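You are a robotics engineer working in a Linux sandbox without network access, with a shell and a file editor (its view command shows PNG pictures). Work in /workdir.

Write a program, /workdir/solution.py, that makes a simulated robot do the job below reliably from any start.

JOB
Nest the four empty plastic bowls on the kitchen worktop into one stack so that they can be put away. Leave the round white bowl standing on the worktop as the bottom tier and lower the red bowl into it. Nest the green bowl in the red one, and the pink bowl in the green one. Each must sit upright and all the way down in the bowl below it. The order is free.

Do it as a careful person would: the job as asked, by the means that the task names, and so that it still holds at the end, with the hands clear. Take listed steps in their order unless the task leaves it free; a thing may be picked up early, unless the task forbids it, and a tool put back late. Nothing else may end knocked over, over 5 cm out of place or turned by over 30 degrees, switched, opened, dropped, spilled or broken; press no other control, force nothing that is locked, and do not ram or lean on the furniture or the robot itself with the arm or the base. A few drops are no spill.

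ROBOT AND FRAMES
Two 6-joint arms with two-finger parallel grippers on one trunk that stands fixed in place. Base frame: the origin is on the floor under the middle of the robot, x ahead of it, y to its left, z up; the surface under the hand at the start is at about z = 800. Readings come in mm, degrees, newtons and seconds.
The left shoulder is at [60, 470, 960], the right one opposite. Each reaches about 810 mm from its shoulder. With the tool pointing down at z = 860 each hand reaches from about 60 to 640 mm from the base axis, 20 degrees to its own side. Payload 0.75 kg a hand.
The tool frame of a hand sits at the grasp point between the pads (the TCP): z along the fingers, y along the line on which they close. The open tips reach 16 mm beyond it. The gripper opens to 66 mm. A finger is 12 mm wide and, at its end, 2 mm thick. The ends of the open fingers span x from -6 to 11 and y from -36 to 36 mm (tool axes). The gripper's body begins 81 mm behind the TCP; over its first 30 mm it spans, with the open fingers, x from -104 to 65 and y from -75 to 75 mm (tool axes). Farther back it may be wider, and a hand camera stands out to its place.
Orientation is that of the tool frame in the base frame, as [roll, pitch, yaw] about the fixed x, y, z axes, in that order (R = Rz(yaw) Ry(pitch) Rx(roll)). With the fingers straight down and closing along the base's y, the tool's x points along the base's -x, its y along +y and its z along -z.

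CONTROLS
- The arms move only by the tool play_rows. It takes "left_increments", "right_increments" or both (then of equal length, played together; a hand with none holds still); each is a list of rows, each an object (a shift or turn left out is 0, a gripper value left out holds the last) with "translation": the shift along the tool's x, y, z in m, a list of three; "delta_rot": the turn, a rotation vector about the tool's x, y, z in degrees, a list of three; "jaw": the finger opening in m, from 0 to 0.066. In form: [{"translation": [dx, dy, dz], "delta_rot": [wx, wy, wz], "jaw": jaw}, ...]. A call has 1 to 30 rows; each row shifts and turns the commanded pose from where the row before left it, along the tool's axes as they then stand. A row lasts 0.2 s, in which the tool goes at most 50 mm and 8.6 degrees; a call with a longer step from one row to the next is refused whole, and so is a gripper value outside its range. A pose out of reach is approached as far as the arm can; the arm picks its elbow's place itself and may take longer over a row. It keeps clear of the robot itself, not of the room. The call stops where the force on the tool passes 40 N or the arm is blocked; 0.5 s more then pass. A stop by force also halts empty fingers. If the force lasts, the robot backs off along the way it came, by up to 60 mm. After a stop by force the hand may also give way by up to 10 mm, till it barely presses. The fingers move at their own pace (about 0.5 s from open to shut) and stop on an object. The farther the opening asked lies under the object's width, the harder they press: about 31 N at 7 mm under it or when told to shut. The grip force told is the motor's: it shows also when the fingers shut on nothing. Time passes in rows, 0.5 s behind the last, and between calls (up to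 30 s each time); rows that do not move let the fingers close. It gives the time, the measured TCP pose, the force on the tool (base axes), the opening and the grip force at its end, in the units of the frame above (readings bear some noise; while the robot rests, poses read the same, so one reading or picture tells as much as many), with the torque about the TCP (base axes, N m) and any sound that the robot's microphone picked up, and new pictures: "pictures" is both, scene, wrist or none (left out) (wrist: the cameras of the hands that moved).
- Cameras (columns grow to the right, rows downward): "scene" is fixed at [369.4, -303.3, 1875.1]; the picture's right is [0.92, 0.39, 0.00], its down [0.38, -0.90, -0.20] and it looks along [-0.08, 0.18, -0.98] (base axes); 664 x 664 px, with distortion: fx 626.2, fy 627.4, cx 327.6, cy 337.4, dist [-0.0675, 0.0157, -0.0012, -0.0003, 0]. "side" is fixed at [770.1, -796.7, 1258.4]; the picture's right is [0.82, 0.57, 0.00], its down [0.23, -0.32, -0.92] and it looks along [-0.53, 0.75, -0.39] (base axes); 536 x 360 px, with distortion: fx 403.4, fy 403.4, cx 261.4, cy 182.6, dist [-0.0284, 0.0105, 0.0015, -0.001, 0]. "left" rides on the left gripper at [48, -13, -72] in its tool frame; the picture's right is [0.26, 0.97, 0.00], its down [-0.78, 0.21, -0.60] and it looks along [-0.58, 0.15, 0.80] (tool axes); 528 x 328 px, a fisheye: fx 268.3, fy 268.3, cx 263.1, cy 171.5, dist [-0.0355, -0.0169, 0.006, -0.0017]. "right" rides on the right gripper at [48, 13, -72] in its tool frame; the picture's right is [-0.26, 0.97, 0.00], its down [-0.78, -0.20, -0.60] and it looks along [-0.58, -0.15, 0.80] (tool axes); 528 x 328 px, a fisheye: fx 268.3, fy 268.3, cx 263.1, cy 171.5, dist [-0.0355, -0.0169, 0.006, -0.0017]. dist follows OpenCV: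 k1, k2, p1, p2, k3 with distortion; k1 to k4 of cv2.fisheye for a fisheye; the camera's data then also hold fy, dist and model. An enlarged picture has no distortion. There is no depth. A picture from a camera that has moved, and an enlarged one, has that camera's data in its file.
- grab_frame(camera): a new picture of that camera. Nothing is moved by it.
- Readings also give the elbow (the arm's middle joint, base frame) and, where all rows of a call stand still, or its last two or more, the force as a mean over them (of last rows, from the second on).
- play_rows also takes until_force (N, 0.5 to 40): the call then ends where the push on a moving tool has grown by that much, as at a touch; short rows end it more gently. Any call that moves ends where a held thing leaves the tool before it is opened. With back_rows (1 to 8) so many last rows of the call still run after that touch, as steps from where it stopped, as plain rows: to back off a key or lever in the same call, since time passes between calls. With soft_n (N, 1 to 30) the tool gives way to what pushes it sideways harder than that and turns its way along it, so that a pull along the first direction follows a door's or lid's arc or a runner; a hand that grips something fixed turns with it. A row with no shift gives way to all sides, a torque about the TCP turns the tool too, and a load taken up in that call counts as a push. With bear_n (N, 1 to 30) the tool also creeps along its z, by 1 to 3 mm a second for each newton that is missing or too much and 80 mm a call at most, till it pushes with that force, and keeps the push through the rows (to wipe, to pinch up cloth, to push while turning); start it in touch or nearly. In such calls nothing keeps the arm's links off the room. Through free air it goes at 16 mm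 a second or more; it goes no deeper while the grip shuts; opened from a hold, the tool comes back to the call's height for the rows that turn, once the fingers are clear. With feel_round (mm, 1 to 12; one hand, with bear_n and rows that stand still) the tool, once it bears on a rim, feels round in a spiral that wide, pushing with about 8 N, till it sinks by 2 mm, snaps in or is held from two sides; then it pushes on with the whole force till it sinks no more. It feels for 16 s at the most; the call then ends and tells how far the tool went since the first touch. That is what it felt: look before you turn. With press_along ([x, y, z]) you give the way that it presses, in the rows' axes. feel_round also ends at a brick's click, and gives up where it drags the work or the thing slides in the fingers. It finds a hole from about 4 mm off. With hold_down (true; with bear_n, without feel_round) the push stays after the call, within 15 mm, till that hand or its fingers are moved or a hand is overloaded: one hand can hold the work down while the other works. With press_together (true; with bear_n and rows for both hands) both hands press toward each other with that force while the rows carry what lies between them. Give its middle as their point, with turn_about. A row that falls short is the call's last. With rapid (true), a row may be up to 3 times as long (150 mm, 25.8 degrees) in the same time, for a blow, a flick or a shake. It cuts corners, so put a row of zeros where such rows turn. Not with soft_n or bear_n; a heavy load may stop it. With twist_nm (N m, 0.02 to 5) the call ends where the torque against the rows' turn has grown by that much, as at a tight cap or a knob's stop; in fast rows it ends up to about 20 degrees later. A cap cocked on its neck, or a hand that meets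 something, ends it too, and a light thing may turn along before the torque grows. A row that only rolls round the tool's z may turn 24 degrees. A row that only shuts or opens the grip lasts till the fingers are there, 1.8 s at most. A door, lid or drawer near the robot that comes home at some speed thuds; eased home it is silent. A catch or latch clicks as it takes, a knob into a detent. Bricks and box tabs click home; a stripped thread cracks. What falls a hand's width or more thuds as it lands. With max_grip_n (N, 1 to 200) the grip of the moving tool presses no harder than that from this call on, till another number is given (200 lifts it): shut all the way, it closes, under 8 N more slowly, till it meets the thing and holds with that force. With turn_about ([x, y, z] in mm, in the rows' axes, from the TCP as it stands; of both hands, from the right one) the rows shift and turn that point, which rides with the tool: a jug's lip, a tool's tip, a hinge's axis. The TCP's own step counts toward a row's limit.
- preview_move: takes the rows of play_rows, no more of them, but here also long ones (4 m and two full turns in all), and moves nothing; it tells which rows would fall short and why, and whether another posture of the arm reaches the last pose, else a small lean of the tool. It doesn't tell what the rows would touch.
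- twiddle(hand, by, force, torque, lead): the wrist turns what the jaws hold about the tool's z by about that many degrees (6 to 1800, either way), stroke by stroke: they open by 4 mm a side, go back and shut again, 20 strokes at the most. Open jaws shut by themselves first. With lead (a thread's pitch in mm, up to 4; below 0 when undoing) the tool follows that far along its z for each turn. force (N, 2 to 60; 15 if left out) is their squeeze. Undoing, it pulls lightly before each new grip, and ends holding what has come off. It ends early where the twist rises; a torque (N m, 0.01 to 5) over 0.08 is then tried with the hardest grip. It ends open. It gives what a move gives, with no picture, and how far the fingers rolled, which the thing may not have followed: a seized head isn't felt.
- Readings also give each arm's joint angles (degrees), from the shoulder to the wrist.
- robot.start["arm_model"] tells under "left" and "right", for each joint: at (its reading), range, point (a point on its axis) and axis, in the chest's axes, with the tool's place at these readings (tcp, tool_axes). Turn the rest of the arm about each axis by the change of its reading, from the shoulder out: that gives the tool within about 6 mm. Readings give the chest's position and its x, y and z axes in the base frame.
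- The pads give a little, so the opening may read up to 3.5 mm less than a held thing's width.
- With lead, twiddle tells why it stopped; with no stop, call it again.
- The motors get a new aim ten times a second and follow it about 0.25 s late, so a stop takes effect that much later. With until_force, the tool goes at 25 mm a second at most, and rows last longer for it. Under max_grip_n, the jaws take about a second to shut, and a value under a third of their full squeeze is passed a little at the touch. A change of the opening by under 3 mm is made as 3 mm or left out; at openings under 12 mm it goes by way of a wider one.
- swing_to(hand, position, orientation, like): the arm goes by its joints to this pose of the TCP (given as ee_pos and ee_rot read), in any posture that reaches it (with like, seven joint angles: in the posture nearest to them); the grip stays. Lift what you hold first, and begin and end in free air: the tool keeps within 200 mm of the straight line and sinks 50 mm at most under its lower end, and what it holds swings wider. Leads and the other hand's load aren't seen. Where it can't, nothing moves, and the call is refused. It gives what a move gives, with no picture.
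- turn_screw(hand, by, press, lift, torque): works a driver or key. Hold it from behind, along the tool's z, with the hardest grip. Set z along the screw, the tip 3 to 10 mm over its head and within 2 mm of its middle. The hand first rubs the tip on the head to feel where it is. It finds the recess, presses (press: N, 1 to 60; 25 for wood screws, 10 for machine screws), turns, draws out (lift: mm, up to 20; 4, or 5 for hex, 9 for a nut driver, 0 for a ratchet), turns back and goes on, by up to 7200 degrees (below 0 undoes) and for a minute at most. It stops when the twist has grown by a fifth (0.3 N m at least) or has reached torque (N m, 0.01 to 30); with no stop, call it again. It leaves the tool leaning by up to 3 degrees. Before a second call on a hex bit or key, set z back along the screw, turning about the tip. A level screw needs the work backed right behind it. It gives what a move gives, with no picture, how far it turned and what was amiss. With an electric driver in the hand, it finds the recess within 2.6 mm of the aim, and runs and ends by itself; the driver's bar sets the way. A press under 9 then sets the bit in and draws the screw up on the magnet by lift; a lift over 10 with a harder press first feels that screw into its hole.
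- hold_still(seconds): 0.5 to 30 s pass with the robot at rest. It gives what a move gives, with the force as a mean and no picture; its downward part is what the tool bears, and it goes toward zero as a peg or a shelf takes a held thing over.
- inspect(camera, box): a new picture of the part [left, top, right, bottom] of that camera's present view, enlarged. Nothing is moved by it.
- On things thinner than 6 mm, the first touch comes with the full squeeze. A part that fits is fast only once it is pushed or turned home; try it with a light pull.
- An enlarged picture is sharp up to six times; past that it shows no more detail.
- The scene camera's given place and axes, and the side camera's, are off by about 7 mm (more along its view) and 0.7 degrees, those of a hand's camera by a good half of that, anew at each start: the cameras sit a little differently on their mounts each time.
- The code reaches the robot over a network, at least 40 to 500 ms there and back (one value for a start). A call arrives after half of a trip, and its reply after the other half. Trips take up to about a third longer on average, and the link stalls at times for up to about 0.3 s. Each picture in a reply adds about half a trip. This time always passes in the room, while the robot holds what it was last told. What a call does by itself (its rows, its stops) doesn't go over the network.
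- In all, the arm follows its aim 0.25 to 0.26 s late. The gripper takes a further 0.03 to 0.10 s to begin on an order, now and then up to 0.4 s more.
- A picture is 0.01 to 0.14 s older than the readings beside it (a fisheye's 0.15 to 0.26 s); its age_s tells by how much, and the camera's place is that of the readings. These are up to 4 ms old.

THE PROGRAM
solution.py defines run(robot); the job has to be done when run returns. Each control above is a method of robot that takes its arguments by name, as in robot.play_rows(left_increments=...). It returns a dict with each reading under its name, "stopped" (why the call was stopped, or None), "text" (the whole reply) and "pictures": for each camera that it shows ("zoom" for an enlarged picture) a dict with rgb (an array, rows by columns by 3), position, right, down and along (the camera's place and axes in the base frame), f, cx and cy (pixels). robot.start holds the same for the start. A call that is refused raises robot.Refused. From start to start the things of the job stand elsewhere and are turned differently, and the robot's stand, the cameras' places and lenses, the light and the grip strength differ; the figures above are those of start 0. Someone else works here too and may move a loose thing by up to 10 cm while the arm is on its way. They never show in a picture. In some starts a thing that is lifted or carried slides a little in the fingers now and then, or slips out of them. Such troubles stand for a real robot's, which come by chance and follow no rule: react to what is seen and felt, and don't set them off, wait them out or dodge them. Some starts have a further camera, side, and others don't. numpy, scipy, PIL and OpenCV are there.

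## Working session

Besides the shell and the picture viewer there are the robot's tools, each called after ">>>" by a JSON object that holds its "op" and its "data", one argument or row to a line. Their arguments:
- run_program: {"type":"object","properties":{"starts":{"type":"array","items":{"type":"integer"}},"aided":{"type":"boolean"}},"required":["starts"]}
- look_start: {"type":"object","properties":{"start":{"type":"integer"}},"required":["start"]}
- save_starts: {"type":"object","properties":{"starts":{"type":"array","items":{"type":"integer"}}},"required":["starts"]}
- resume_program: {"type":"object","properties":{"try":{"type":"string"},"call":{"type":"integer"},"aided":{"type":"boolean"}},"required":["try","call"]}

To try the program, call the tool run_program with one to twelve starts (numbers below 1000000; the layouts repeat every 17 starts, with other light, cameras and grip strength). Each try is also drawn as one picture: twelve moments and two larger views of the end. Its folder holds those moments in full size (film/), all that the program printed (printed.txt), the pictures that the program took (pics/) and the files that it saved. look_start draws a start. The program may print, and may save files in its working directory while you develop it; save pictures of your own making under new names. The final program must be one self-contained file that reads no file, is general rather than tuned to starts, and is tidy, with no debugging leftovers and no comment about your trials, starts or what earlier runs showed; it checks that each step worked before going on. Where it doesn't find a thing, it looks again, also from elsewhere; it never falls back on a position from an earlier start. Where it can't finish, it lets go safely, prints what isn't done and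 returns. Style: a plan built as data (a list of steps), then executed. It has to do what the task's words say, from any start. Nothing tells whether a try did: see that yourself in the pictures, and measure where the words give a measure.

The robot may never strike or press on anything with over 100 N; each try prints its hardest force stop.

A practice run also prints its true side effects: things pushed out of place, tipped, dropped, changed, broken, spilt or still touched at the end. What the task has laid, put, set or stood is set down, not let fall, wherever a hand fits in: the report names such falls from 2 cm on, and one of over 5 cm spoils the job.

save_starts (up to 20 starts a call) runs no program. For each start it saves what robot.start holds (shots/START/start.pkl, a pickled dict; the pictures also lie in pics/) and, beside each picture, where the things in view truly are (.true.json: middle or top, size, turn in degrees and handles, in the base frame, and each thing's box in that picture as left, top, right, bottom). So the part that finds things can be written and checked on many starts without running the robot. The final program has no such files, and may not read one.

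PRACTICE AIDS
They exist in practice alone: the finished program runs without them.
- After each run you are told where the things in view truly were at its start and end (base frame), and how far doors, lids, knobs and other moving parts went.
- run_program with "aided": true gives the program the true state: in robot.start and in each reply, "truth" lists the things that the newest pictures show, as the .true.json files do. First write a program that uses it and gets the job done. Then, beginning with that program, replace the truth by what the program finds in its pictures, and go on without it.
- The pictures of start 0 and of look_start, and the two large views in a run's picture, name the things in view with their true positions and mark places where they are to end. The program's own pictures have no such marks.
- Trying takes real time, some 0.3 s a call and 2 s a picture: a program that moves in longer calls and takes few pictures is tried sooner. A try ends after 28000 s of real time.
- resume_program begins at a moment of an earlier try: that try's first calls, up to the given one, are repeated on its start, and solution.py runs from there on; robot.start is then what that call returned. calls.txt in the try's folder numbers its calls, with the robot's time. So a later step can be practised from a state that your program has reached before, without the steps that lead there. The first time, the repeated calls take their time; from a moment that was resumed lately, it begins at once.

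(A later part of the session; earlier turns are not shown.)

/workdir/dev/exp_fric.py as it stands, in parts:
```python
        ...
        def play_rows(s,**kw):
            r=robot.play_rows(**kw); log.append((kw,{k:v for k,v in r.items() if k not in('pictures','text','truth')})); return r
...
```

```bash
cd /workdir; ls runs/009_start8 runs/009_start8/pics | head -100; cat dev/mont.py
```

```text
runs/009_start8:
calls.txt
film
film.png
log.pkl
pics
printed.txt
solution.py

runs/009_start8/pics:
000_left.json
000_left.png
000_right.json
000_right.png
000_scene.json
000_scene.png
000_side.json
000_side.png
004_left.json
004_left.png
008_right.json
008_right.png
009_scene.json
009_scene.png
011_right.json
011_right.png
014_right.json
014_right.png
016_right.json
016_right.png
019_right.json
019_right.png
023_right.json
023_right.png
026_right.json
026_right.png
028_right.json
028_right.png
033_right.json
033_right.png
037_left.json
037_left.png
039_left.json
039_left.png
041_left.json
041_left.png
045_left.json
045_left.png
049_left.json
049_left.png
053_left.json
053_left.png
056_left.json
056_left.png
060_left.json
060_left.png
064_left.json
064_left.png
066_left.json
066_left.png
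069_left.json
069_left.png
072_left.json
072_left.png
076_scene.json
076_scene.png
078_left.json
078_left.png
081_left.json
081_left.png
083_left.json
083_left.png
086_left.json
086_left.png
088_scene.json
088_scene.png
090_right.json
090_right.png
092_right.json
092_right.png
095_right.json
095_right.png
097_right.json
097_right.png
100_scene.json
100_scene.png
101_scene.json
101_scene.png
103_left.json
103_left.png
105_left.json
105_left.png
108_left.json
108_left.png
110_left.json
110_left.png
113_scene.json
113_scene.png
115_right.json
115_right.png
import sys,cv2,numpy as np
def mont(ims,cols,out='/workdir/pics/m.png',w=None):
    if w: ims=[cv2.resize(i,(w,int(w*i.shape[0]/i.shape[1])),interpolation=cv2.INTER_AREA) for i in ims]
    H=max(i.shape[0] for i in ims);W=max(i.shape[1] for i in ims)
    ims=[cv2.copyMakeBorder(i,0,H-i.shape[0],0,W-i.shape[1],0) for i in ims]
    while len(ims)%cols: ims.append(np.zeros_like(ims[0]))
    cv2.imwrite(out,np.vstack([np.hstack(ims[r:r+cols]) for r in range(0,len(ims),cols)]))
if __name__=='__main__':
    d=sys.argv[1]; ims=[]
    for n in sys.argv[3:]:
        im=cv2.imread(f'{d}/pics/{n}.png'); cv2.putText(im,n,(5,20),0,.6,(0,255,255),2); ims.append(im)
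    mont(ims,int(sys.argv[2]))
```

```bash
cd /workdir; cat runs/009_start8/printed.txt | cut -c1-260 | grep -n -A14 'STEP     pick left pink' | head -30; sed -n 55,64p runs/009_start8/calls.txt | cut -c1-1500; echo; grep -v ' mv ' runs/009_start13/printed.txt | cut -c1-230 | grep -v 'found ' | head -90
```

```text
78:[ 51  73.1] STEP     pick left pink None
79-      mv 52 l miss [-2.  -0.5 -2.3] q3 141.0 F [-0.2 -1.7  7. ] w 65.8
80-[ 53  75.3] sight    l pink  sh 0.93/0.96 at [397.5 333.6 861.3] n [0.3 0.2] err [-3.5  1.6  0. ] tilt 0
81-      mv 54 l miss [-0.8  0.1 -0.1] q3 144.7 F [-0.2 -1.3  8. ] w 39.8
82-[ 55  77.5] sight    l pink  sh 0.83/0.85 at [399.2 334.9 861.9] n [-0.1 -0.1] err [-1.8  2.9  0.6] tilt 0
83-      mv 56 l miss [ 0.9 -0.7 -0.9] q3 145.4 F [ 2.2 -1.8  7.3] w 39.8
84-[ 57  79.2] sight    l pink  sh 0.80/0.81 at [400.1 335.6 862.1] n [-0.3 -0.4] err [-0.9  3.6  0.8] tilt 0
85-[ 57  79.2] before shut [ 1.6  0.1 -1. ] 0
86-[ 58  80.4] shut     4.1 | r[400 -67 863]t0y-146 w[400 -68 871]t0y-79 g[400 -67 864]t0y178 p[403 334 861]t1y-163
87-      mv 59 l miss [ 1.   0.3 -1. ] q3 143.8 F [  1.3  -2.7 -12.3] w 4.1
88-[ 60  81.8] held     l pink  sh 0.33/0.57 at [401.2 337.7 884.3] n [0.1 0.4] err [-2.8  3.7  2. ] tilt 1 depth 18.9 tool [ 6.3 61.8 21.5] [ 0.  21.1] w 4.1
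89-[ 60  81.8] STEP     nest left pink None
90-[ 60  81.8] aside    16.734178368236613 4.02045638869058
91-   STOPPED 61 stopped in row 6 (left hand): the held thing left the tool; the commanded pose is now the measured one
92-   NOTE 61 heard thud
55 77.5 s grab_frame
56 79.2 s play_rows
57 79.3 s grab_frame
58 80.4 s play_rows
59 81.8 s play_rows
60 81.9 s grab_frame
61 84.0 s play_rows
62 86.4 s play_rows
63 86.5 s grab_frame
64 89.3 s play_rows

[  7  17.8] survey   white | r[ 465 -334  859]t0y-178 w[ 455 -150  871]t0y-90 g[450  30 856]t0y-90 p[449 266 861]t0y-53
[  7  17.8] STEP     pick right red None
[  9  21.2] sight    r red   sh 0.87/0.90 at [ 464.9 -332.2  858.5] n [-1.7 -0.5] err [-0.1  1.8 -0.7] tilt 0
[ 11  23.6] sight    r red   sh 0.49/0.54 at [ 484.6 -387.9  856.5] n [0.6 0.4] err [-1.4  0.1 -2.7] tilt 0
[ 11  23.6] JUMP     59.233876578491326 | r[ 486 -388  859]t0y-179 w[ 455 -150  871]t0y-90 g[450  30 856]t0y-90 p[449 266 861]t0y-53
[ 14  27.0] sight    r red   sh 0.74/0.79 at [ 484.6 -388.2  857.3] n [-0.3 -0.1] err [-1.4 -0.2 -1.9] tilt 0
[ 17  30.0] sight    r red   sh 0.72/0.74 at [ 484.8 -387.6  856.3] n [-0.  -0.1] err [-1.2  0.4 -3. ] tilt 0
[ 19  31.7] sight    r red   sh 0.72/0.72 at [ 485.8 -387.1  856.1] n [-0.   0.1] err [-0.2  0.9 -3.2] tilt 0
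[ 19  31.7] before shut [ 1.2 -1.8 -1.1] 0
[ 20  32.8] shut     2.1 | r[ 488 -396  861]t4y173 w[ 455 -150  871]t0y-90 g[450  30 856]t0y-90 p[449 266 861]t0y-53
[ 22  34.1] held     r red   sh 0.25/0.42 at [ 484.9 -395.4  875.6] n [ 1.6 -2.7] err [-0.1  0.6 -1.6] tilt 4 depth 19.5 tool [ 12.5 -63.4  22.9] [  2.7 -21.6] w 2.1
[ 22  34.1] STEP     nest right red None
[ 22  34.1] aside    0.0 18.0
[ 23  36.0] lifted    | r[ 485 -401  959]t1y170 w[ 455 -150  871]t0y-90 g[450  30 856]t0y-90 p[449 266 861]t0y-53
[ 25  39.0] held     r red   sh 0.27/0.41 at [ 458.3 -164.3  950.9] n [-0.3  0.4] err [-1.7 -0.3 -1.4] tilt 1 depth 19.3 tool [ 14.5 -63.1  23.4] [  3.6 -21.7] w 2.1
[ 25  39.0] base     r white sh 0.19/0.20 at [ 453.1 -150.7  871. ] n [-0. -0.] err [-1.9 -0.7 -0.3] tilt 0 rel [  5.3 -13.6  79.9] true [  5. -14.  81.]
[ 28  42.3] held     r red   sh 0.25/0.42 at [ 453.8 -149.9  898.6] n [-0.3  0.2] err [-1.2  0.1 -1.7] tilt 0 depth 18.8 tool [ 14.2 -63.1  23.7] [  3.5 -21.6] w 2.1
[ 28  42.3] base     r white sh 0.16/0.17 at [ 454.  -149.7  870.7] n [-0. -0.] err [-1.   0.3 -0.5] tilt 0 rel [-0.2 -0.2 27.8] true [ 0.  0. 29.]
[ 30  43.8] base     r white sh 0.15/0.18 at [ 453.2 -150.9  874.2] n [-0.2  0.1] err [-1.8 -0.9  2.9] tilt 0 rel [0.4 1.6 4.1] true [0. 1. 9.]
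[ 30  43.8] gap      14.0 [ 0.4  1.6 11.1]
[ 30  43.8] release   | r[ 455 -149  880]t1y-161 w[ 455 -150  871]t0y-90 g[450  30 856]t0y-90 p[449 266 861]t0y-53
[ 31  45.3] opened    | r[ 456 -148  868]t1y-160 w[ 453 -150  872]t1y-88 g[450  30 856]t0y-90 p[449 266 861]t0y-53
[ 32  47.1] out      [  0.2  -0.2 -40.9] | r[ 450 -150  863]t0y-165 w[ 451 -150  871]t0y-88 g[450  30 856]t0y-90 p[449 266 861]t0y-53
[ 32  47.1] STEP     check right red None
[ 34  48.4] after    r red   sh 0.75/0.82 at [ 446.6 -153.1  861.7] n [ 0.5 -0.6] err [-3.4 -3.1 -1.5] tilt 0
[ 34  48.4] after    r white sh 0.71/0.74 at [ 448.  -149.9  868.9] n [0.1 0.2] err [-3.   0.1 -2.4] tilt 0 rel [-1.4 -3.2 -7.1] true [-1.  0. -8.]
[ 34  48.4] verdict  True -0.1 0.8
[ 35  50.9] STEP     pick right green None
[ 37  54.1] sight    r green sh 0.79/0.89 at [447.6  29.8 851.9] n [-0.9 -0.6] err [-2.4 -0.2 -3.8] tilt 0
[ 40  57.1] sight    r green sh 0.72/0.83 at [447.5  29.2 852.1] n [0.6 0.3] err [-2.5 -0.8 -3.6] tilt 0
[ 42  58.8] sight    r green sh 0.72/0.80 at [448.9  29.9 853.7] n [0.1 0.2] err [-1.1 -0.1 -2. ] tilt 0
[ 42  58.8] before shut [ 0.8 -0.1 -0.9] 0
[ 43  59.9] shut     3.4 | r[ 450 -150  863]t0y-165 w[ 451 -150  871]t0y-88 g[447  35 858]t4y-84 p[449 266 861]t0y-53
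[ 45  61.2] held     r green sh 0.29/0.53 at [444.1  34.6 871.9] n [-3.2  1.8] err [-2.9 -0.4 -1.9] tilt 4 depth 17.1 tool [ -3.2 -60.   22.5] [ -3.5 -20.6] w 3.4
[ 45  61.2] STEP     nest right green None
[ 45  61.2] aside    6.691418118448148 9.504490841513888
[ 46  63.3] lifted    | r[ 450 -150  863]t0y-165 w[ 451 -150  871]t0y-88 g[443  35 954]t0y-82 p[449 266 861]t0y-53
[ 48  65.9] held     r green sh 0.25/0.53 at [ 442.6 -135.6  951.7] n [-0.9  0.6] err [-2.4  0.4 -2. ] tilt 1 depth 16.8 tool [ -6.2 -59.6  22.8] [ -5.5 -20.3] w 2.6
[ 48  65.9] base     r white sh 0.19/0.22 at [ 448.4 -150.2  869.2] n [0. 0.] err [-2.6 -0.2 -2. ] tilt 0 rel [-5.8 14.6 82.5] true [-6.  14.  82.5]
[ 51  69.2] held     r green sh 0.23/0.53 at [ 448.8 -150.6  896.4] n [-0.2 -0.2] err [-1.2  0.4 -2.4] tilt 0 depth 15.9 tool [ -6.2 -59.7  23.4] [ -5.6 -19.9] w 2.6
[ 51  69.2] base     r white sh 0.22/0.25 at [ 449.4 -149.8  869.2] n [0. 0.] err [-1.6  0.2 -2.1] tilt 0 rel [-0.6 -0.8 27.2] true [-1.  -1.  27.5]
[ 54  71.7] base     r white sh 0.21/0.34 at [ 450.  -149.   868.8] n [ 0.1 -0. ] err [-1.   1.  -2.5] tilt 0 rel [-0.9 -0.4  7.1] true [-1.   0.   6.5]
[ 54  71.7] gap      13.531025930366468 [-0.9 -0.4 13.1]
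[ 54  71.7] release   | r[ 450 -150  863]t0y-165 w[ 451 -150  871]t0y-88 g[ 450 -150  878]t1y-84 p[449 266 861]t0y-53
[ 55  73.1] opened    | r[ 450 -152  864]t2y-166 w[ 450 -151  871]t1y-88 g[ 451 -151  871]t1y-84 p[449 266 861]t0y-53
[ 56  74.9] out      [ -0.9  -1.  -38.1] | r[ 452 -152  863]t0y-165 w[ 450 -152  871]t0y-89 g[ 451 -155  868]t5y-84 p[449 266 861]t0y-53
[ 56  74.9] STEP     check right green None
[ 58  76.4] after    r green sh 0.73/0.89 at [ 448.7 -154.3  864.8] n [1.6 4.2] err [-2.3  0.7 -2.9] tilt 5
[ 58  76.4] after    r white sh 0.67/0.73 at [ 447.  -152.8  868.5] n [0.1 0.4] err [-3.  -0.8 -2.8] tilt 0 rel [ 1.8 -1.5 -3.6] true [ 1.  -3.  -3.5]
[ 58  76.4] verdict  True 2.4 4.5
[ 59  79.0] STEP     pick left pink None
[ 61  81.1] sight    l pink  sh 0.76/0.80 at [448.1 261.  867.4] n [-0.8  5.1] err [-0.9 -5.   6.1] tilt 0
[ 63  83.2] sight    l pink  sh 0.80/0.83 at [451.2 273.  864.3] n [-0.7 -0.4] err [2.2 7.  3.1] tilt 0
[ 65  84.9] sight    l pink  sh 0.82/0.82 at [452.3 272.6 863.1] n [-0.2 -0.5] err [3.3 6.6 1.9] tilt 0
[ 65  84.9] before shut [0.3 1.1 2.5] 0
[ 66  86.0] shut     2.1 | r[ 452 -152  863]t0y-165 w[ 450 -152  871]t0y-89 g[ 451 -155  868]t5y-84 p[450 269 862]t2y-50
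[ 68  87.4] held     l pink  sh 0.34/0.59 at [451.8 278.3 880.6] n [0.6 1.7] err [2.8 7.3 3.4] tilt 1 depth 14.2 tool [ 6.9 62.1 25.6] [ 1.1 20.5] w 2.1
[ 68  87.4] STEP     set_down left pink [448.5  18.8 861. ]
   STOPPED 69 stopped in row 6 (left hand): the held thing left the tool; the commanded pose is now the measured one
   NOTE 69 heard thud
[ 69  89.9] SETBACK  the left hand was stopped in row 6 (left hand): the held thing left the tool; the commanded pose is now the measured one | r[ 452 -152  863]t0y-165 w[ 450 -152  871]t0y-89 g[ 451 -155  868]t5y-84 p[ 64 348 163
   NOTE 70 heard thud
[ 91 121.2] SETBACK  not in sight: the pink bowl | r[ 452 -152  863]t0y-165 w[ 450 -152  871]t0y-89 g[ 451 -155  868]t5y-84 p[-225  397   61]t0y-51
[112 150.1] SETBACK  not in sight: the pink bowl | r[ 452 -152  863]t0y-165 w[ 450 -152  871]t0y-89 g[ 451 -155  868]t5y-84 p[-225  397   61]t0y-51
[133 179.1] SETBACK  not in sight: the pink bowl | r[ 452 -152  863]t0y-165 w[ 450 -152  871]t0y-89 g[ 451 -155  868]t5y-84 p[-225  397   61]t0y-51
[154 208.1] SETBACK  not in sight: the pink bowl | r[ 452 -152  863]t0y-165 w[ 450 -152  871]t0y-89 g[ 451 -155  868]t5y-84 p[-225  397   61]t0y-51
```

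View /workdir/runs/009_start8/film.png

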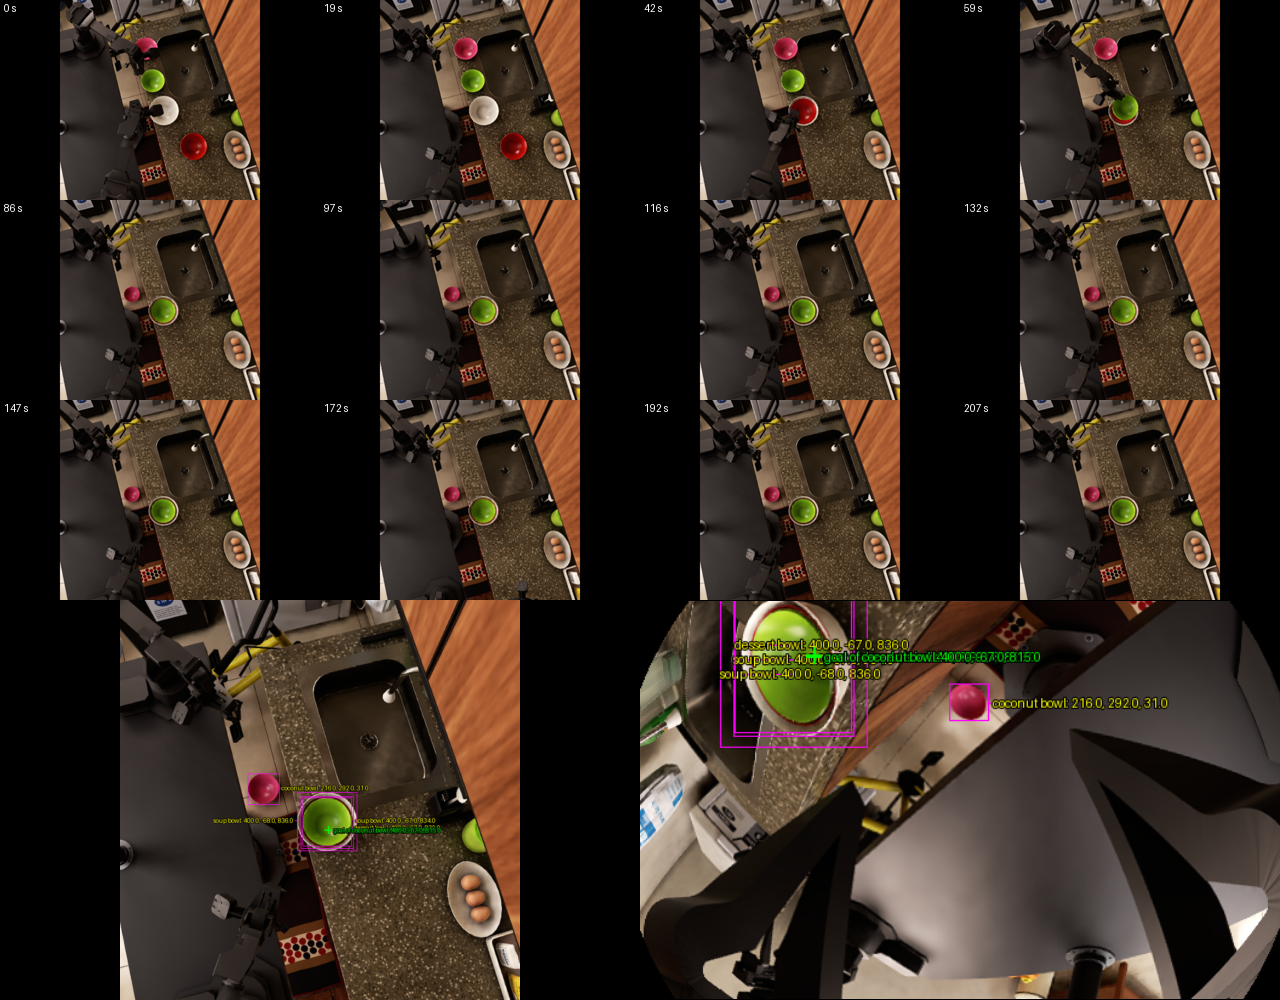

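```bash
cd /workdir; for s in 0 2 3 4 6 7 9 10 12 39; do echo == $s; grep -E 'STOPPED|NOTE|SETBACK|JUMP|verdict  False|refind|STEP     set_down' runs/009_start$s/printed.txt | cut -c1-260; done; grep -l 'left the tool' runs/*/printed.txt
```

```text
== 0
== 2
[ 61  93.0] STEP     set_down left pink [451.3  58.3 861. ]
== 3
[ 59  84.2] STEP     set_down left pink [439.5 -16.6 861. ]
== 4
[ 50  79.0] verdict  False 13.1 8.5
[ 51  82.6] SETBACK  the green bowl does not sit upright and all the way down | r[ 533 -150  863]t0y-47 w[ 531 -151  871]t0y-84 g[ 524 -149  872]t13y86 p[501 293 861]t0y-117
[ 87 128.1] STEP     set_down left pink [510.   40.7 861. ]
== 6
== 7
== 9
== 10
== 12
[ 10  23.6] JUMP     62.63590838364459 | r[ 561 -343  859]t0y-87 w[557 -81 871]t0y85 g[508 131 856]t0y-92 p[495 388 861]t0y-162
[ 42  68.0] STEP     set_down left green [499.9  80.  856. ]
[ 81 125.8] STEP     set_down left pink [499.9  84.  861. ]
== 39
[ 11  27.1] JUMP     62.005379311176824 | r[ 592 -357  859]t0y-93 w[ 455 -100  871]t0y-90 g[450  80 856]t0y-90 p[453 275 861]t0y-80
[ 24  47.4] JUMP     21.769175401260487 | r[ 476 -118  952]t2y-67 w[ 455 -100  871]t0y-90 g[450  80 856]t0y-90 p[453 275 861]t0y-80
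[ 53  91.5] refind   Fit(at=array([ 469.6, -111.2,  863.8]), normal=array([-0., -0.,  1.]), share=np.float64(0.6416666666666667), seen=np.float64(1.0))
[ 57  99.0] refind   Fit(at=array([ 469.6, -111.2,  863.8]), normal=array([-0., -0.,  1.]), share=np.float64(0.6416666666666667), seen=np.float64(1.0))
[ 61 106.4] refind   Fit(at=array([ 469.6, -111.2,  863.9]), normal=array([-0., -0.,  1.]), share=np.float64(0.6416666666666667), seen=np.float64(1.0))
[ 65 113.9] refind   Fit(at=array([ 469.5, -111.2,  863.9]), normal=array([-0., -0.,  1.]), share=np.float64(0.6416666666666667), seen=np.float64(1.0))
[ 70 122.8] refind   Fit(at=array([ 469.6, -111.1,  863.8]), normal=array([-0., -0.,  1.]), share=np.float64(0.625), seen=np.float64(1.0))
[ 74 130.3] refind   Fit(at=array([ 469.6, -111.1,  863.8]), normal=array([-0., -0.,  1.]), share=np.float64(0.65), seen=np.float64(1.0))
[ 78 137.8] refind   Fit(at=array([ 469.6, -111.1,  863.8]), normal=array([-0., -0.,  1.]), share=np.float64(0.6333333333333333), seen=np.float64(1.0))
[ 82 145.3] refind   Fit(at=array([ 469.6, -111.2,  863.8]), normal=array([-0., -0.,  1.]), share=np.float64(0.6416666666666667), seen=np.float64(1.0))
[ 86 152.7] refind   Fit(at=array([ 469.5, -111.1,  863.9]), normal=array([-0., -0.,  1.]), share=np.float64(0.6416666666666667), seen=np.float64(1.0))
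[ 90 160.2] refind   Fit(at=array([ 469.6, -111.1,  863.8]), normal=array([-0., -0.,  1.]), share=np.float64(0.6416666666666667), seen=np.float64(1.0))
[ 94 167.7] refind   Fit(at=array([ 469.6, -111.2,  863.8]), normal=array([-0., -0.,  1.]), share=np.float64(0.6416666666666667), seen=np.float64(1.0))
[ 98 175.1] refind   Fit(at=array([ 469.6, -111.2,  863.8]), normal=array([-0., -0.,  1.]), share=np.float64(0.6583333333333333), seen=np.float64(1.0))
[ 98 175.1] SETBACK  the stack does not stay where it is | r[ 454 -100  863]t0y-54 w[ 452 -101  871]t0y-89 g[444  85 954]t1y-67 p[453 275 861]t0y-80
runs/009_start13/printed.txt
runs/009_start8/printed.txt
```

```bash
cd /workdir; cp solution.py dev/last_dev_solution.py; cat > solution.py <<'EOF'
import numpy as np
from scipy.spatial.transform import Rotation
np.set_printoptions(precision=1, suppress=True, linewidth=220)
def show(r, tag):
    t = [t for t in r.get('truth', []) if t['name'].startswith('coconut')]
    print(tag, r['clock'], r['left_ee_pos'], 'w', r['left_width'], r['left_grip_force'], r['left_ft_force'], r.get('stopped'), r.get('heard'), [(x['centre'], x['tilt'], x['yaw']) for x in t])
def run(robot):
    r = robot.start
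    show(r, 'start')
    for i in range(16):
        R = Rotation.from_euler('xyz', r['left_ee_rot'], degrees=True).as_matrix()
        r = robot.play_rows(left_increments=[{'translation': (np.array([0, 0, 0.006]) @ R).tolist()}])
        show(r, 'up')
        if r.get('stopped'):
            print(r['text'][:1500]); break
    for i in range(4):
        r = robot.grab_frame(camera='scene'); show(r, 'look')
EOF
```

```text
(no output)
```

>>> {"op": "resume_program", "data": {
  "try": "009_start8",
  "call": 60,
  "aided": true
}}

```text
start 8: the program crashed; ended at 95 s after 17 calls; force stops 0; side effects: coconut bowl is still touched; picture: runs/010_start8/film.png
truly, at the start (base frame, mm): soup bowl middle [510.0, -305.0, 830.0], turned -163.0 degrees; soup bowl middle [403.0, -67.0, 836.0], turned -82.0 degrees; dessert bowl middle [389.0, 125.0, 828.0], turned -165.0 degrees; coconut bowl middle [401.0, 332.0, 831.0], turned -165.0 degrees
truly, at the end (base frame, mm): soup bowl middle [400.0, -67.0, 834.0], turned -146.0 degrees; soup bowl middle [400.0, -68.0, 836.0], turned -79.0 degrees; dessert bowl middle [400.0, -67.0, 836.0], turned 178.0 degrees; coconut bowl middle [406.0, 332.0, 936.0], turned -166.0 degrees
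truly, parts that move: bike handlebar turns from -60 (shut) to 60 (open) degrees: -42 at the start, -42 to -42 on the way, -42 at the end
start 81.9 [338.2, 355.9, 881.7] w 4.1 33.1 [-0.3, -2.3, -13.0] None None [([404.0, 334.0, 852.0], 1, -163.0)]
up 82.7 [338.2, 355.8, 887.2] w 4.1 32.8 [0.2, -1.3, -11.6] None None [([404.0, 334.0, 858.0], 1, -163.0)]
up 83.7 [338.4, 355.7, 892.9] w 4.1 32.7 [1.4, -0.2, -12.0] None None [([404.0, 334.0, 863.0], 1, -163.0)]
up 84.5 [337.9, 356.1, 900.2] w 4.1 33.4 [1.2, 0.8, -11.2] None None [([404.0, 335.0, 871.0], 1, -163.0)]
up 85.3 [337.7, 356.4, 904.9] w 4.1 32.8 [1.5, 0.1, -10.2] None None [([404.0, 335.0, 876.0], 0, -163.0)]
up 86.1 [337.2, 356.2, 911.8] w 7.0 20.7 [1.4, -0.4, -11.6] None None [([399.0, 334.0, 860.0], 13, -166.0)]
up 87.1 [337.3, 356.1, 917.0] w 4.1 32.9 [1.7, -0.9, -11.7] None None [([406.0, 330.0, 875.0], 3, -166.0)]
up 87.9 [338.0, 355.9, 923.6] w 4.1 33.1 [2.1, 0.8, -10.9] None None [([406.0, 330.0, 882.0], 3, -166.0)]
up 88.7 [338.0, 355.9, 929.4] w 4.1 33.4 [0.8, -1.8, -11.0] None None [([406.0, 330.0, 888.0], 3, -166.0)]
up 89.5 [338.0, 356.0, 935.4] w 4.1 32.7 [1.6, -0.5, -11.1] None None [([406.0, 330.0, 894.0], 3, -166.0)]
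up 90.3 [336.7, 356.2, 941.4] w 4.1 32.9 [1.1, -0.4, -11.0] None None [([405.0, 331.0, 900.0], 3, -167.0)]
up 91.1 [338.0, 356.1, 947.3] w 4.1 32.9 [2.9, 1.2, -12.1] None None [([406.0, 331.0, 906.0], 3, -166.0)]
up 91.9 [337.3, 356.3, 953.2] w 4.1 33.1 [2.5, 0.6, -10.0] None None [([406.0, 331.0, 912.0], 3, -166.0)]
up 92.7 [337.3, 356.3, 958.2] w 4.1 33.0 [2.7, 1.3, -10.2] None None [([406.0, 331.0, 917.0], 3, -166.0)]
up 93.5 [338.1, 355.9, 964.0] w 4.1 32.6 [1.9, 0.0, -9.8] None None [([407.0, 331.0, 923.0], 3, -166.0)]
up 94.3 [338.0, 355.8, 969.6] w 4.1 32.8 [2.0, -2.2, -10.0] None None [([407.0, 331.0, 928.0], 3, -166.0)]
up 95.1 [337.3, 356.7, 977.1] w 4.1 33.2 [1.8, -2.5, -10.1] None None [([406.0, 332.0, 936.0], 3, -166.0)]
Traceback (most recent call last):
  File "solution.py", line 17, in run
    r = robot.grab_frame(camera='scene'); show(r, 'look')
                                          ~~~~^^^^^^^^^^^
  File "solution.py", line 6, in show
    print(tag, r['clock'], r['left_ee_pos'], 'w', r['left_width'], r['left_grip_force'], r['left_ft_force'], r.get('stopped'), r.get('heard'), [(x['centre'], x['tilt'], x['yaw']) for x in t])
               ~^^^^^^^^^
KeyError: 'clock'
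```

```bash
cd /workdir; cp dev/last_dev_solution.py solution.py; for s in 0 2 3 4 6 7 8 9 10 12 13 39; do echo "== $s: $(grep ' held ' runs/009_start$s/printed.txt | sed -E 's/.* held +(.) (\w+) .*depth ([-0-9.]+).* w ([0-9.]+)/\2:\3(\4)/' | tr '\n' ' ' | cut -c1-330)"; done; echo; grep -v ' mv ' runs/009_start4/printed.txt | cut -c1-230 | grep -v 'found ' | sed -n '22,62p'
```

```text
== 0: red:12.1(2.0) red:15.7(2.0) red:14.9(2.0) green:18.5(2.0) green:17.6(2.0) green:17.3(2.0) pink:15.7(2.0) pink:18.1(2.0) pink:17.8(2.0) 
== 2: red:18.8(2.8) red:1.5(2.1) red:2.5(2.1) green:20.2(3.8) green:18.4(3.8) green:17.4(3.8) pink:18.4(2.4) pink:16.4(2.4) pink:14.4(2.1) pink:17.5(2.1) pink:15.7(2.1) pink:17.0(2.1) 
== 3: red:11.9(2.2) red:13.9(2.2) red:14.8(2.2) green:19.7(3.6) green:11.3(3.4) green:11.8(3.4) pink:17.4(2.2) pink:7.4(2.2) pink:18.5(2.2) pink:17.7(2.2) pink:17.6(2.2) pink:18.3(2.2) 
== 4: red:18.3(3.8) red:20.7(3.1) red:16.8(3.1) green:20.3(3.8) green:19.0(3.8) green:21.1(3.8) green:2.9(2.1) green:1.3(2.1) green:1.6(2.1) pink:17.5(2.1) pink:16.4(2.1) pink:16.3(2.1) pink:21.1(3.8) pink:21.8(3.8) pink:21.3(3.8) 
== 6: red:17.0(3.1) red:17.0(2.6) red:15.5(2.6) green:19.4(2.1) green:15.4(2.1) green:11.1(2.1) pink:19.4(2.1) pink:18.4(2.1) pink:18.2(2.1) 
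== 7: red:14.2(2.1) red:15.8(2.1) red:16.3(2.1) green:12.8(2.1) green:6.4(2.1) green:6.3(2.1) pink:17.2(2.1) pink:10.1(2.1) pink:9.0(2.1) 
== 8: red:19.3(3.4) red:14.3(3.4) red:13.7(3.4) green:15.5(1.9) green:9.5(2.2) green:9.3(2.2) pink:18.9(4.1)    STOPPED 61 stopped in row 6 (left hand): the held thing left the tool; the commanded pose is now the measured one [ 61  84.0] SETBACK  the left hand was stopped in row 6 (left hand): the held thing left the tool; the command
== 9: red:16.2(2.2) red:16.7(2.2) red:15.0(2.2) green:17.8(4.1) green:17.9(4.1) green:15.9(4.1) pink:15.6(2.2) pink:15.9(2.2) pink:16.5(2.2) 
== 10: red:20.1(2.2) red:18.5(2.2) red:20.8(2.2) green:18.3(3.5) green:18.8(3.5) green:18.3(3.5) pink:15.3(2.2) pink:12.7(2.2) pink:13.6(2.2) 
== 12: red:15.7(2.2) red:7.7(2.2) red:8.7(2.2) green:15.9(1.9) green:4.8(2.2) green:6.3(2.2) green:20.0(3.8) green:18.4(3.8) green:17.5(3.8) pink:13.2(2.2) pink:12.4(2.2) pink:12.8(2.2) pink:18.1(4.1) pink:17.7(3.8) pink:17.1(3.8) 
== 13: red:19.5(2.1) red:19.3(2.1) red:18.8(2.1) green:17.1(3.4) green:16.8(2.6) green:15.9(2.6) pink:14.2(2.1)    STOPPED 69 stopped in row 6 (left hand): the held thing left the tool; the commanded pose is now the measured one [ 69  89.9] SETBACK  the left hand was stopped in row 6 (left hand): the held thing left the tool; the comma
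== 39: red:19.2(4.2) red:19.0(4.2) red:19.2(4.2) red:18.0(4.2) green:15.8(2.1) green:15.2(2.1) green:15.4(2.1) green:13.9(2.1) green:14.7(2.1) green:13.5(2.1) green:14.8(2.1) green:14.8(2.1) green:14.3(2.1) green:15.4(2.1) green:14.1(2.1) green:14.8(2.1) green:15.3(2.1) green:15.0(2.1) green:15.0(2.1) green:15.0(2.1) green:14.7(2.1) gr

[ 28  46.9] after    r red   sh 0.72/0.82 at [ 532.4 -149.4  865.8] n [ 1.7 -0.9] err [-4.6 -0.4  2.5] tilt 0
[ 28  46.9] after    r white sh 0.74/0.76 at [ 531.2 -146.4  872.3] n [0.2 0.5] err [-4.8  4.6  1.1] tilt 0 rel [ 1.2 -3.1 -6.6] true [ 1.  2. -8.]
[ 28  46.9] verdict  True 0.4 1.9
[ 29  50.5] STEP     pick right green None
[ 31  54.2] sight    r green sh 0.79/0.92 at [491.7  56.4 855.1] n [-1.2 -0.9] err [-4.3  5.4 -0.7] tilt 0
[ 34  57.9] sight    r green sh 0.76/0.84 at [489.9  56.1 856. ] n [0.7 0.8] err [-6.1  5.1  0.2] tilt 0
[ 36  60.0] sight    r green sh 0.67/0.76 at [491.2  57.2 858. ] n [0.  0.3] err [-4.8  6.2  2.2] tilt 0
[ 36  60.0] before shut [ 1.9  0.6 -0.9] 0
[ 37  61.6] shut     3.8 | r[ 537 -149  863]t0y-50 w[ 536 -151  871]t0y-85 g[499  50 857]t1y114 p[501 293 861]t0y-117
[ 39  63.1] held     r green sh 0.24/0.47 at [492.1  54.7 877.3] n [1.5 0.4] err [-5.9  4.7  3.6] tilt 1 depth 20.3 tool [  7.3 -59.6  20.7] [  0.7 -22.2] w 3.8
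[ 39  63.1] STEP     nest right green None
[ 39  63.1] aside    -17.395703698403736 -5.787129986453712
[ 40  65.5] lifted    | r[ 537 -149  863]t0y-50 w[ 536 -151  871]t0y-85 g[499  50 951]t1y113 p[501 293 861]t0y-117
[ 42  68.2] held     r green sh 0.27/0.48 at [ 521.3 -145.2  953.6] n [ 0.1 -0.8] err [-4.7  6.8  2.8] tilt 1 depth 19.0 tool [  7.7 -59.6  21.7] [  0.8 -21.9] w 3.8
[ 42  68.2] base     r white sh 0.19/0.19 at [ 531.4 -142.5  873.3] n [ 0. -0.] err [-4.6  8.5  2. ] tilt 0 rel [-10.1  -2.7  80.3] true [-10.   -1.   79.5]
[ 44  71.0] held     r green sh 0.26/0.49 at [ 529.7 -141.9  905.8] n [0.6 0.3] err [-6.3  9.1  4.1] tilt 0 depth 21.1 tool [  7.  -59.4  20.5] [  0.5 -22.6] w 3.8
[ 44  71.0] base     r white sh 0.17/0.17 at [ 532.  -142.3  873.3] n [-0.  0.] err [-4.   8.7  2. ] tilt 0 rel [-2.3  0.4 32.6] true [ 0.   0.  30.5]
[ 46  73.2] base     r white sh 0.17/0.19 at [ 531.7 -140.8  872.7] n [ 0. -0.] err [-4.3 10.2  1.5] tilt 0 rel [ 2.1 -2.2  7.8] true [ 5.  -2.   5.5]
[ 46  73.2] gap      14.0 [ 2.1 -2.2 13.8]
[ 46  73.2] release   | r[ 537 -149  863]t0y-50 w[ 536 -151  871]t0y-85 g[ 541 -153  877]t1y79 p[501 293 861]t0y-117
[ 47  74.9] opened    | r[ 534 -150  866]t5y-50 w[ 534 -151  873]t3y-85 g[ 537 -152  878]t6y80 p[501 293 861]t0y-117
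[ 48  76.9] out      [  1.3  -2.4 -41.1] | r[ 533 -150  863]t0y-47 w[ 531 -151  871]t0y-84 g[ 524 -149  872]t13y86 p[501 293 861]t0y-117
[ 48  76.9] STEP     check right green None
[ 50  79.0] after    r green sh 0.44/0.79 at [ 512.8 -154.9  879.7] n [ 8.2 -1.9] err [-11.2  -5.9   7.9] tilt 13
[ 50  79.0] after    r white sh 0.53/0.62 at [ 526.5 -145.9  872.6] n [0.7 0.4] err [-4.5  5.1  1.4] tilt 0 rel [-13.6  -8.9   7.1] true [-7.   2.   0.5]
[ 50  79.0] verdict  False 13.1 8.5
[ 51  82.6] SETBACK  the green bowl does not sit upright and all the way down | r[ 533 -150  863]t0y-47 w[ 531 -151  871]t0y-84 g[ 524 -149  872]t13y86 p[501 293 861]t0y-117
[ 52  82.6] survey   green | r[ 533 -150  863]t0y-47 w[ 531 -151  871]t0y-84 g[ 524 -149  872]t13y86 p[501 293 861]t0y-117
[ 52  82.6] STEP     pick right green None
[ 54  86.2] sight    r green sh 0.64/0.91 at [ 527.2 -142.6  872.9] n [15.4  0.7] err [3.2 6.4 1.2] tilt 13
[ 56  88.5] sight    r green sh 0.57/0.71 at [ 526.6 -146.2  872.6] n [14.1  0.1] err [2.6 2.8 0.8] tilt 13
[ 58  90.7] sight    r green sh 0.53/0.77 at [ 527.7 -144.8  870.7] n [12.9  0.2] err [ 3.7  4.2 -1.1] tilt 13
[ 58  90.7] before shut [-2.7 -1.2  3.5] 0
[ 63  96.9] shut     2.1 | r[ 534 -149  863]t0y-47 w[ 532 -150  871]t0y-84 g[ 525 -148  873]t13y86 p[501 293 861]t0y-117
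[ 65  98.4] held     r green sh 0.32/0.53 at [ 528.1 -143.3  884.8] n [13.6  1.2] err [ 5.1  4.7 -2.9] tilt 14 depth 2.9 tool [  4.8 -59.9  37.4] [ -0.6 -21.6] w 2.1
[ 65  98.4] STEP     nest right green None
[ 65  98.4] aside    9.173001760673877 18.0
[ 66 100.5] lifted    | r[ 533 -149  863]t0y-47 w[ 532 -150  871]t0y-84 g[ 528 -152  956]t1y86 p[501 293 861]t0y-117
[ 68 102.1] held     r green sh 0.30/0.55 at [ 524.3 -142.7  954.1] n [-0.8 -0.2] err [-0.7  5.3 -1.7] tilt 0 depth 1.3 tool [  4.4 -60.1  38.6] [ -0.7 -21.2] w 2.1
[ 68 102.1] base     r white sh 0.20/0.20 at [ 528.7 -147.5  873.1] n [-0.  0.] err [-3.3  2.5  1.8] tilt 0 rel [-4.4  4.9 81. ] true [-7.   2.  84.5]
[ 70 104.9] held     r green sh 0.29/0.54 at [ 526.1 -147.2  900.9] n [0.6 0.2] err [-0.9  5.8 -1.8] tilt 1 depth 1.6 tool [  4.4 -60.   38.6] [ -0.8 -21.4] w 2.1
```

```bash
cd /workdir; grep -v ' mv ' runs/009_start39/printed.txt | cut -c1-230 | grep -v 'found ' | sed -n '30,48p'; echo ...; grep -v ' mv ' runs/009_start39/printed.txt | cut -c1-230 | grep -v 'found ' | grep -A26 SETBACK; ls runs/009_start39/pics | grep -v json | tr '\n' ' ' | cut -c1-900
```

```text
[ 35  61.9] after    r white sh 0.62/0.78 at [453.  -99.8 871.6] n [0.2 0.5] err [1.  1.2 0.3] tilt 0 rel [ 2.1  0.7 -8.7] true [ 2.  1. -8.]
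[ 35  61.9] verdict  True -1.7 0.9
[ 36  65.4] STEP     pick right green None
[ 38  69.3] sight    r green sh 0.84/0.91 at [448.   85.5 855.4] n [ 0.3 -1.1] err [-2.   5.5 -0.3] tilt 0
[ 40  72.2] sight    r green sh 0.82/0.85 at [447.3  84.2 854.6] n [0.1 0.3] err [-2.7  4.2 -1.2] tilt 0
[ 42  74.7] sight    r green sh 0.73/0.82 at [447.5  85.7 856.2] n [ 0.4 -0. ] err [-2.5  5.7  0.4] tilt 0
[ 42  74.7] before shut [ 1.1 -3.  -0.9] -15
[ 46  80.5] shut     2.1 | r[ 454 -100  863]t0y-54 w[ 452 -101  871]t0y-89 g[446  83 858]t3y-85 p[453 275 861]t0y-80
[ 48  82.2] held     r green sh 0.30/0.57 at [442.8  89.9 872.5] n [-1.7  2.5] err [-2.2  7.9 -0.2] tilt 3 depth 15.8 tool [ -3.3 -59.7  24.4] [ -3.1 -21.2] w 2.1
[ 48  82.2] STEP     nest right green None
[ 48  82.2] aside    13.306770444886993 18.0
[ 49  85.1] lifted    | r[ 454 -100  863]t0y-54 w[ 452 -101  871]t0y-89 g[442  83 958]t2y-67 p[453 275 861]t0y-80
[ 51  88.0] held     r green sh 0.28/0.57 at [434.7 -79.5 954.2] n [ 0.9 -0.5] err [ 4.7  2.5 -2.5] tilt 3 depth 15.2 tool [ -3.4 -59.7  25. ] [ -3.2 -21.2] w 2.1
[ 51  88.0] base     r white None
[ 53  91.5] refind   Fit(at=array([ 469.6, -111.2,  863.8]), normal=array([-0., -0.,  1.]), share=np.float64(0.6416666666666667), seen=np.float64(1.0))
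[ 53  91.5] aside    15.401891657415021 18.0
[ 55  95.2] held     r green sh 0.28/0.57 at [448.5 -90.2 953.7] n [0.1 0.2] err [ 4.5  2.8 -3.1] tilt 3 depth 15.4 tool [ -3.3 -59.6  25. ] [ -3.3 -21.3] w 2.1
[ 55  95.2] base     r white None
[ 57  99.0] refind   Fit(at=array([ 469.6, -111.2,  863.8]), normal=array([-0., -0.,  1.]), share=np.float64(0.6416666666666667), seen=np.float64(1.0))
...
[ 98 175.1] SETBACK  the stack does not stay where it is | r[ 454 -100  863]t0y-54 w[ 452 -101  871]t0y-89 g[444  85 954]t1y-67 p[453 275 861]t0y-80
[100 177.1] held     r green sh 0.30/0.57 at [445.1  83.8 947.9] n [0.5 0.4] err [ 2.1  5.8 -0.8] tilt 2 depth 15.0 tool [ -3.3 -59.7  25.2] [ -3.1 -21.2] w 2.1
[104 183.2] held     r green sh 0.29/0.57 at [447.6  86.  880. ] n [-0.2 -0.2] err [ 1.6  5.  -1.8] tilt 2 depth 15.0 tool [ -3.2 -59.7  25.2] [ -3.2 -21.2] w 2.1
[107 188.1] release   | r[ 454 -100  863]t0y-54 w[ 452 -101  871]t0y-89 g[444  81 857]t2y-67 p[453 275 861]t0y-80
[108 189.4] opened    | r[ 454 -100  863]t0y-54 w[ 452 -101  871]t0y-89 g[444  81 856]t0y-67 p[453 275 861]t0y-80
[109 191.4] out      [ -2.4  -1.1 -41.8] | r[ 454 -100  863]t0y-54 w[ 452 -101  871]t0y-89 g[444  81 856]t0y-67 p[453 275 861]t0y-80
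[111 195.7] survey   red | r[ 454 -100  863]t0y-54 w[ 452 -101  871]t0y-89 g[444  81 856]t0y-67 p[453 275 861]t0y-80
[111 195.7] STEP     pick right green None
[113 200.6] sight    r green sh 0.92/0.97 at [447.   83.1 854.4] n [-1.4  0.2] err [ 3.   2.1 -1.4] tilt 0
[115 203.6] sight    r green sh 0.81/0.85 at [443.9  85.3 855. ] n [0.4 0.2] err [-0.1  4.3 -0.7] tilt 0
[117 206.1] sight    r green sh 0.80/0.82 at [443.5  86.7 856.3] n [0.2 0.1] err [-0.5  5.7  0.6] tilt 0
[117 206.1] before shut [-0.9 -0.1 -1.2] 0
[118 208.0] shut     2.1 | r[ 454 -100  863]t0y-54 w[ 452 -101  871]t0y-89 g[444  82 856]t0y-67 p[453 275 861]t0y-80
[120 209.7] held     r green sh 0.35/0.60 at [443.7  87.7 870.4] n [ 0.2 -0.3] err [ 0.7  6.7 -0.4] tilt 1 depth 15.0 tool [  2.9 -60.1  25. ] [  0.3 -21.2] w 2.1
[120 209.7] STEP     nest right green None
[120 209.7] aside    15.520910155812885 18.0
[121 212.6] lifted    | r[ 454 -100  863]t0y-54 w[ 452 -101  871]t0y-89 g[442  79 952]t1y-67 p[453 275 861]t0y-80
[123 215.7] held     r green sh 0.33/0.60 at [450.  -92.1 955.9] n [ 0.6 -0.4] err [ 4.   2.9 -0.8] tilt 2 depth 14.7 tool [  3.  -60.   25.5] [  0.1 -21.4] w 2.1
[123 215.7] base     r white sh 0.23/0.28 at [ 454.8 -100.8  872.6] n [-0.  0.] err [2.8 0.2 1.3] tilt 0 rel [-4.8  8.7 83.3] true [-6.   6.  85.5]
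[126 220.1] held     r green sh 0.34/0.59 at [ 455.6 -101.8  902.2] n [ 0.2 -0.1] err [ 3.6  2.2 -1.5] tilt 1 depth 15.5 tool [  3.1 -60.   25. ] [  0.3 -21.6] w 2.1
[126 220.1] base     r white sh 0.23/0.28 at [454.8 -99.6 873.1] n [0. 0.] err [2.8 1.4 1.9] tilt 0 rel [ 0.7 -2.3 29.1] true [ 0.  -3.  32.5]
[128 222.4] base     r white sh 0.30/0.32 at [455.  -98.9 872.4] n [0.1 0.2] err [3.  2.1 1.1] tilt 0 rel [-0.4 -0.1  8.8] true [-2.   0.  10.5]
[128 222.4] gap      13.330043351031009 [-0.4 -0.1 14.8]
[128 222.4] release   | r[ 454 -100  863]t0y-54 w[ 452 -101  871]t0y-89 g[ 450 -101  882]t1y-64 p[453 275 861]t0y-80
[129 224.3] opened    | r[ 454 -101  863]t0y-55 w[ 452 -101  871]t0y-89 g[ 454 -101  866]t1y-64 p[453 275 861]t0y-80
[130 226.4] out      [  1.1   0.1 -36.6] | r[ 454 -102  863]t0y-55 w[ 452 -101  871]t0y-89 g[ 453 -102  865]t0y-64 p[453 275 861]t0y-80
[130 226.4] STEP     check right green None
000_left.png 000_right.png 000_scene.png 000_side.png 004_left.png 008_right.png 009_scene.png 011_right.png 014_right.png 017_right.png 020_right.png 023_right.png 026_right.png 030_right.png 033_right.png 036_right.png 039_right.png 044_right.png 048_right.png 050_right.png 053_right.png 060_right.png 064_right.png 066_scene.png 068_right.png 071_scene.png 073_right.png 076_scene.png 078_right.png 081_scene.png 084_right.png 087_scene.png 089_right.png 092_scene.png 094_right.png 097_scene.png 099_right.png 101_scene.png 103_right.png 105_scene.png 107_right.png 109_scene.png 111_right.png 113_scene.png 115_right.png 117_scene.png 119_right.png 123_right.png 132_scene.png 134_right.png 136_right.png 138_right.png 142_right.png 145_right.png 149_right.png 151_right.png 155_right.png 159_left.png 161_left.png 163_left.png 166_left.png 172_left.png 175_left.png 179_left.png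 183_left.png 1
```

```bash
cd /workdir; python3 dev/mont.py runs/009_start39 2 064_right 068_right 073_right 138_right; cat dev/vis.py | head -40
```

```text
import pickle, json, sys, time
sys.path.insert(0,'/workdir/dev'); from mont import mont
exec(open('/workdir/src/a_head.py').read()+open('/workdir/src/b_vision.py').read())
np.set_printoptions(precision=1,suppress=True,linewidth=200)
BY={150:RED,170:WHITE,140:GREEN,144:PINK}
def truths(things):
    out={}
    for t in things:
        if 'bowl' in t['name'] and 'size' in t and int(t['size'][0]) in BY:
            b=BY[int(t['size'][0])]; out[b.name]=(np.array(t['centre'])+UP*b.height/2-(UP*.5 if b.height%2 and t['centre'][2]<837 else 0),t['tilt'],t['yaw'])
    return out
def toolpose(r,h): return Pose(np.array(r[h+'_ee_pos'],float),Rotation.from_euler('xyz',r[h+'_ee_rot'],degrees=True).as_matrix())
def mount_of(r,h):
    t=toolpose(r,h); c=View(r['pictures'][h]).pose
    return Pose((c.at-t.at)@t.axes,t.axes.T@c.axes)
def wrist(r,h,m):
    t=toolpose(r,h); v=View(r['pictures'][h],Pose(t.at+t.axes@m.at,t.axes@m.axes))
    for p in finger_body(r[h+'_width']): v.hide(t.at+p@t.axes.T,3)
    return v
def draw(v,fits,label='',k=1):
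    im=((v.rgb**.7)*255*(0.6+0.4*v.clear[...,None])).astype(np.uint8)[:,:,::-1].copy()
    if k!=1: im=cv2.resize(im,None,fx=k,fy=k)
    for b,f in fits:
        if f is None: continue
        P,o,on=outline(v,b,Rim(f.at,f.normal)); q=v.project(P); off,ok=find_edges(v,v.likeness(b),q,o,3)
        for p,a,g in zip(q,off,ok):
            cv2.circle(im,tuple(np.round((p+.5)*k-.5).astype(int)),1,(255,255,0) if g and abs(a)<1.5 else (255,0,255),-1)
    cv2.putText(im,label,(5,20),0,.6,(0,255,255),2)
    return im
```

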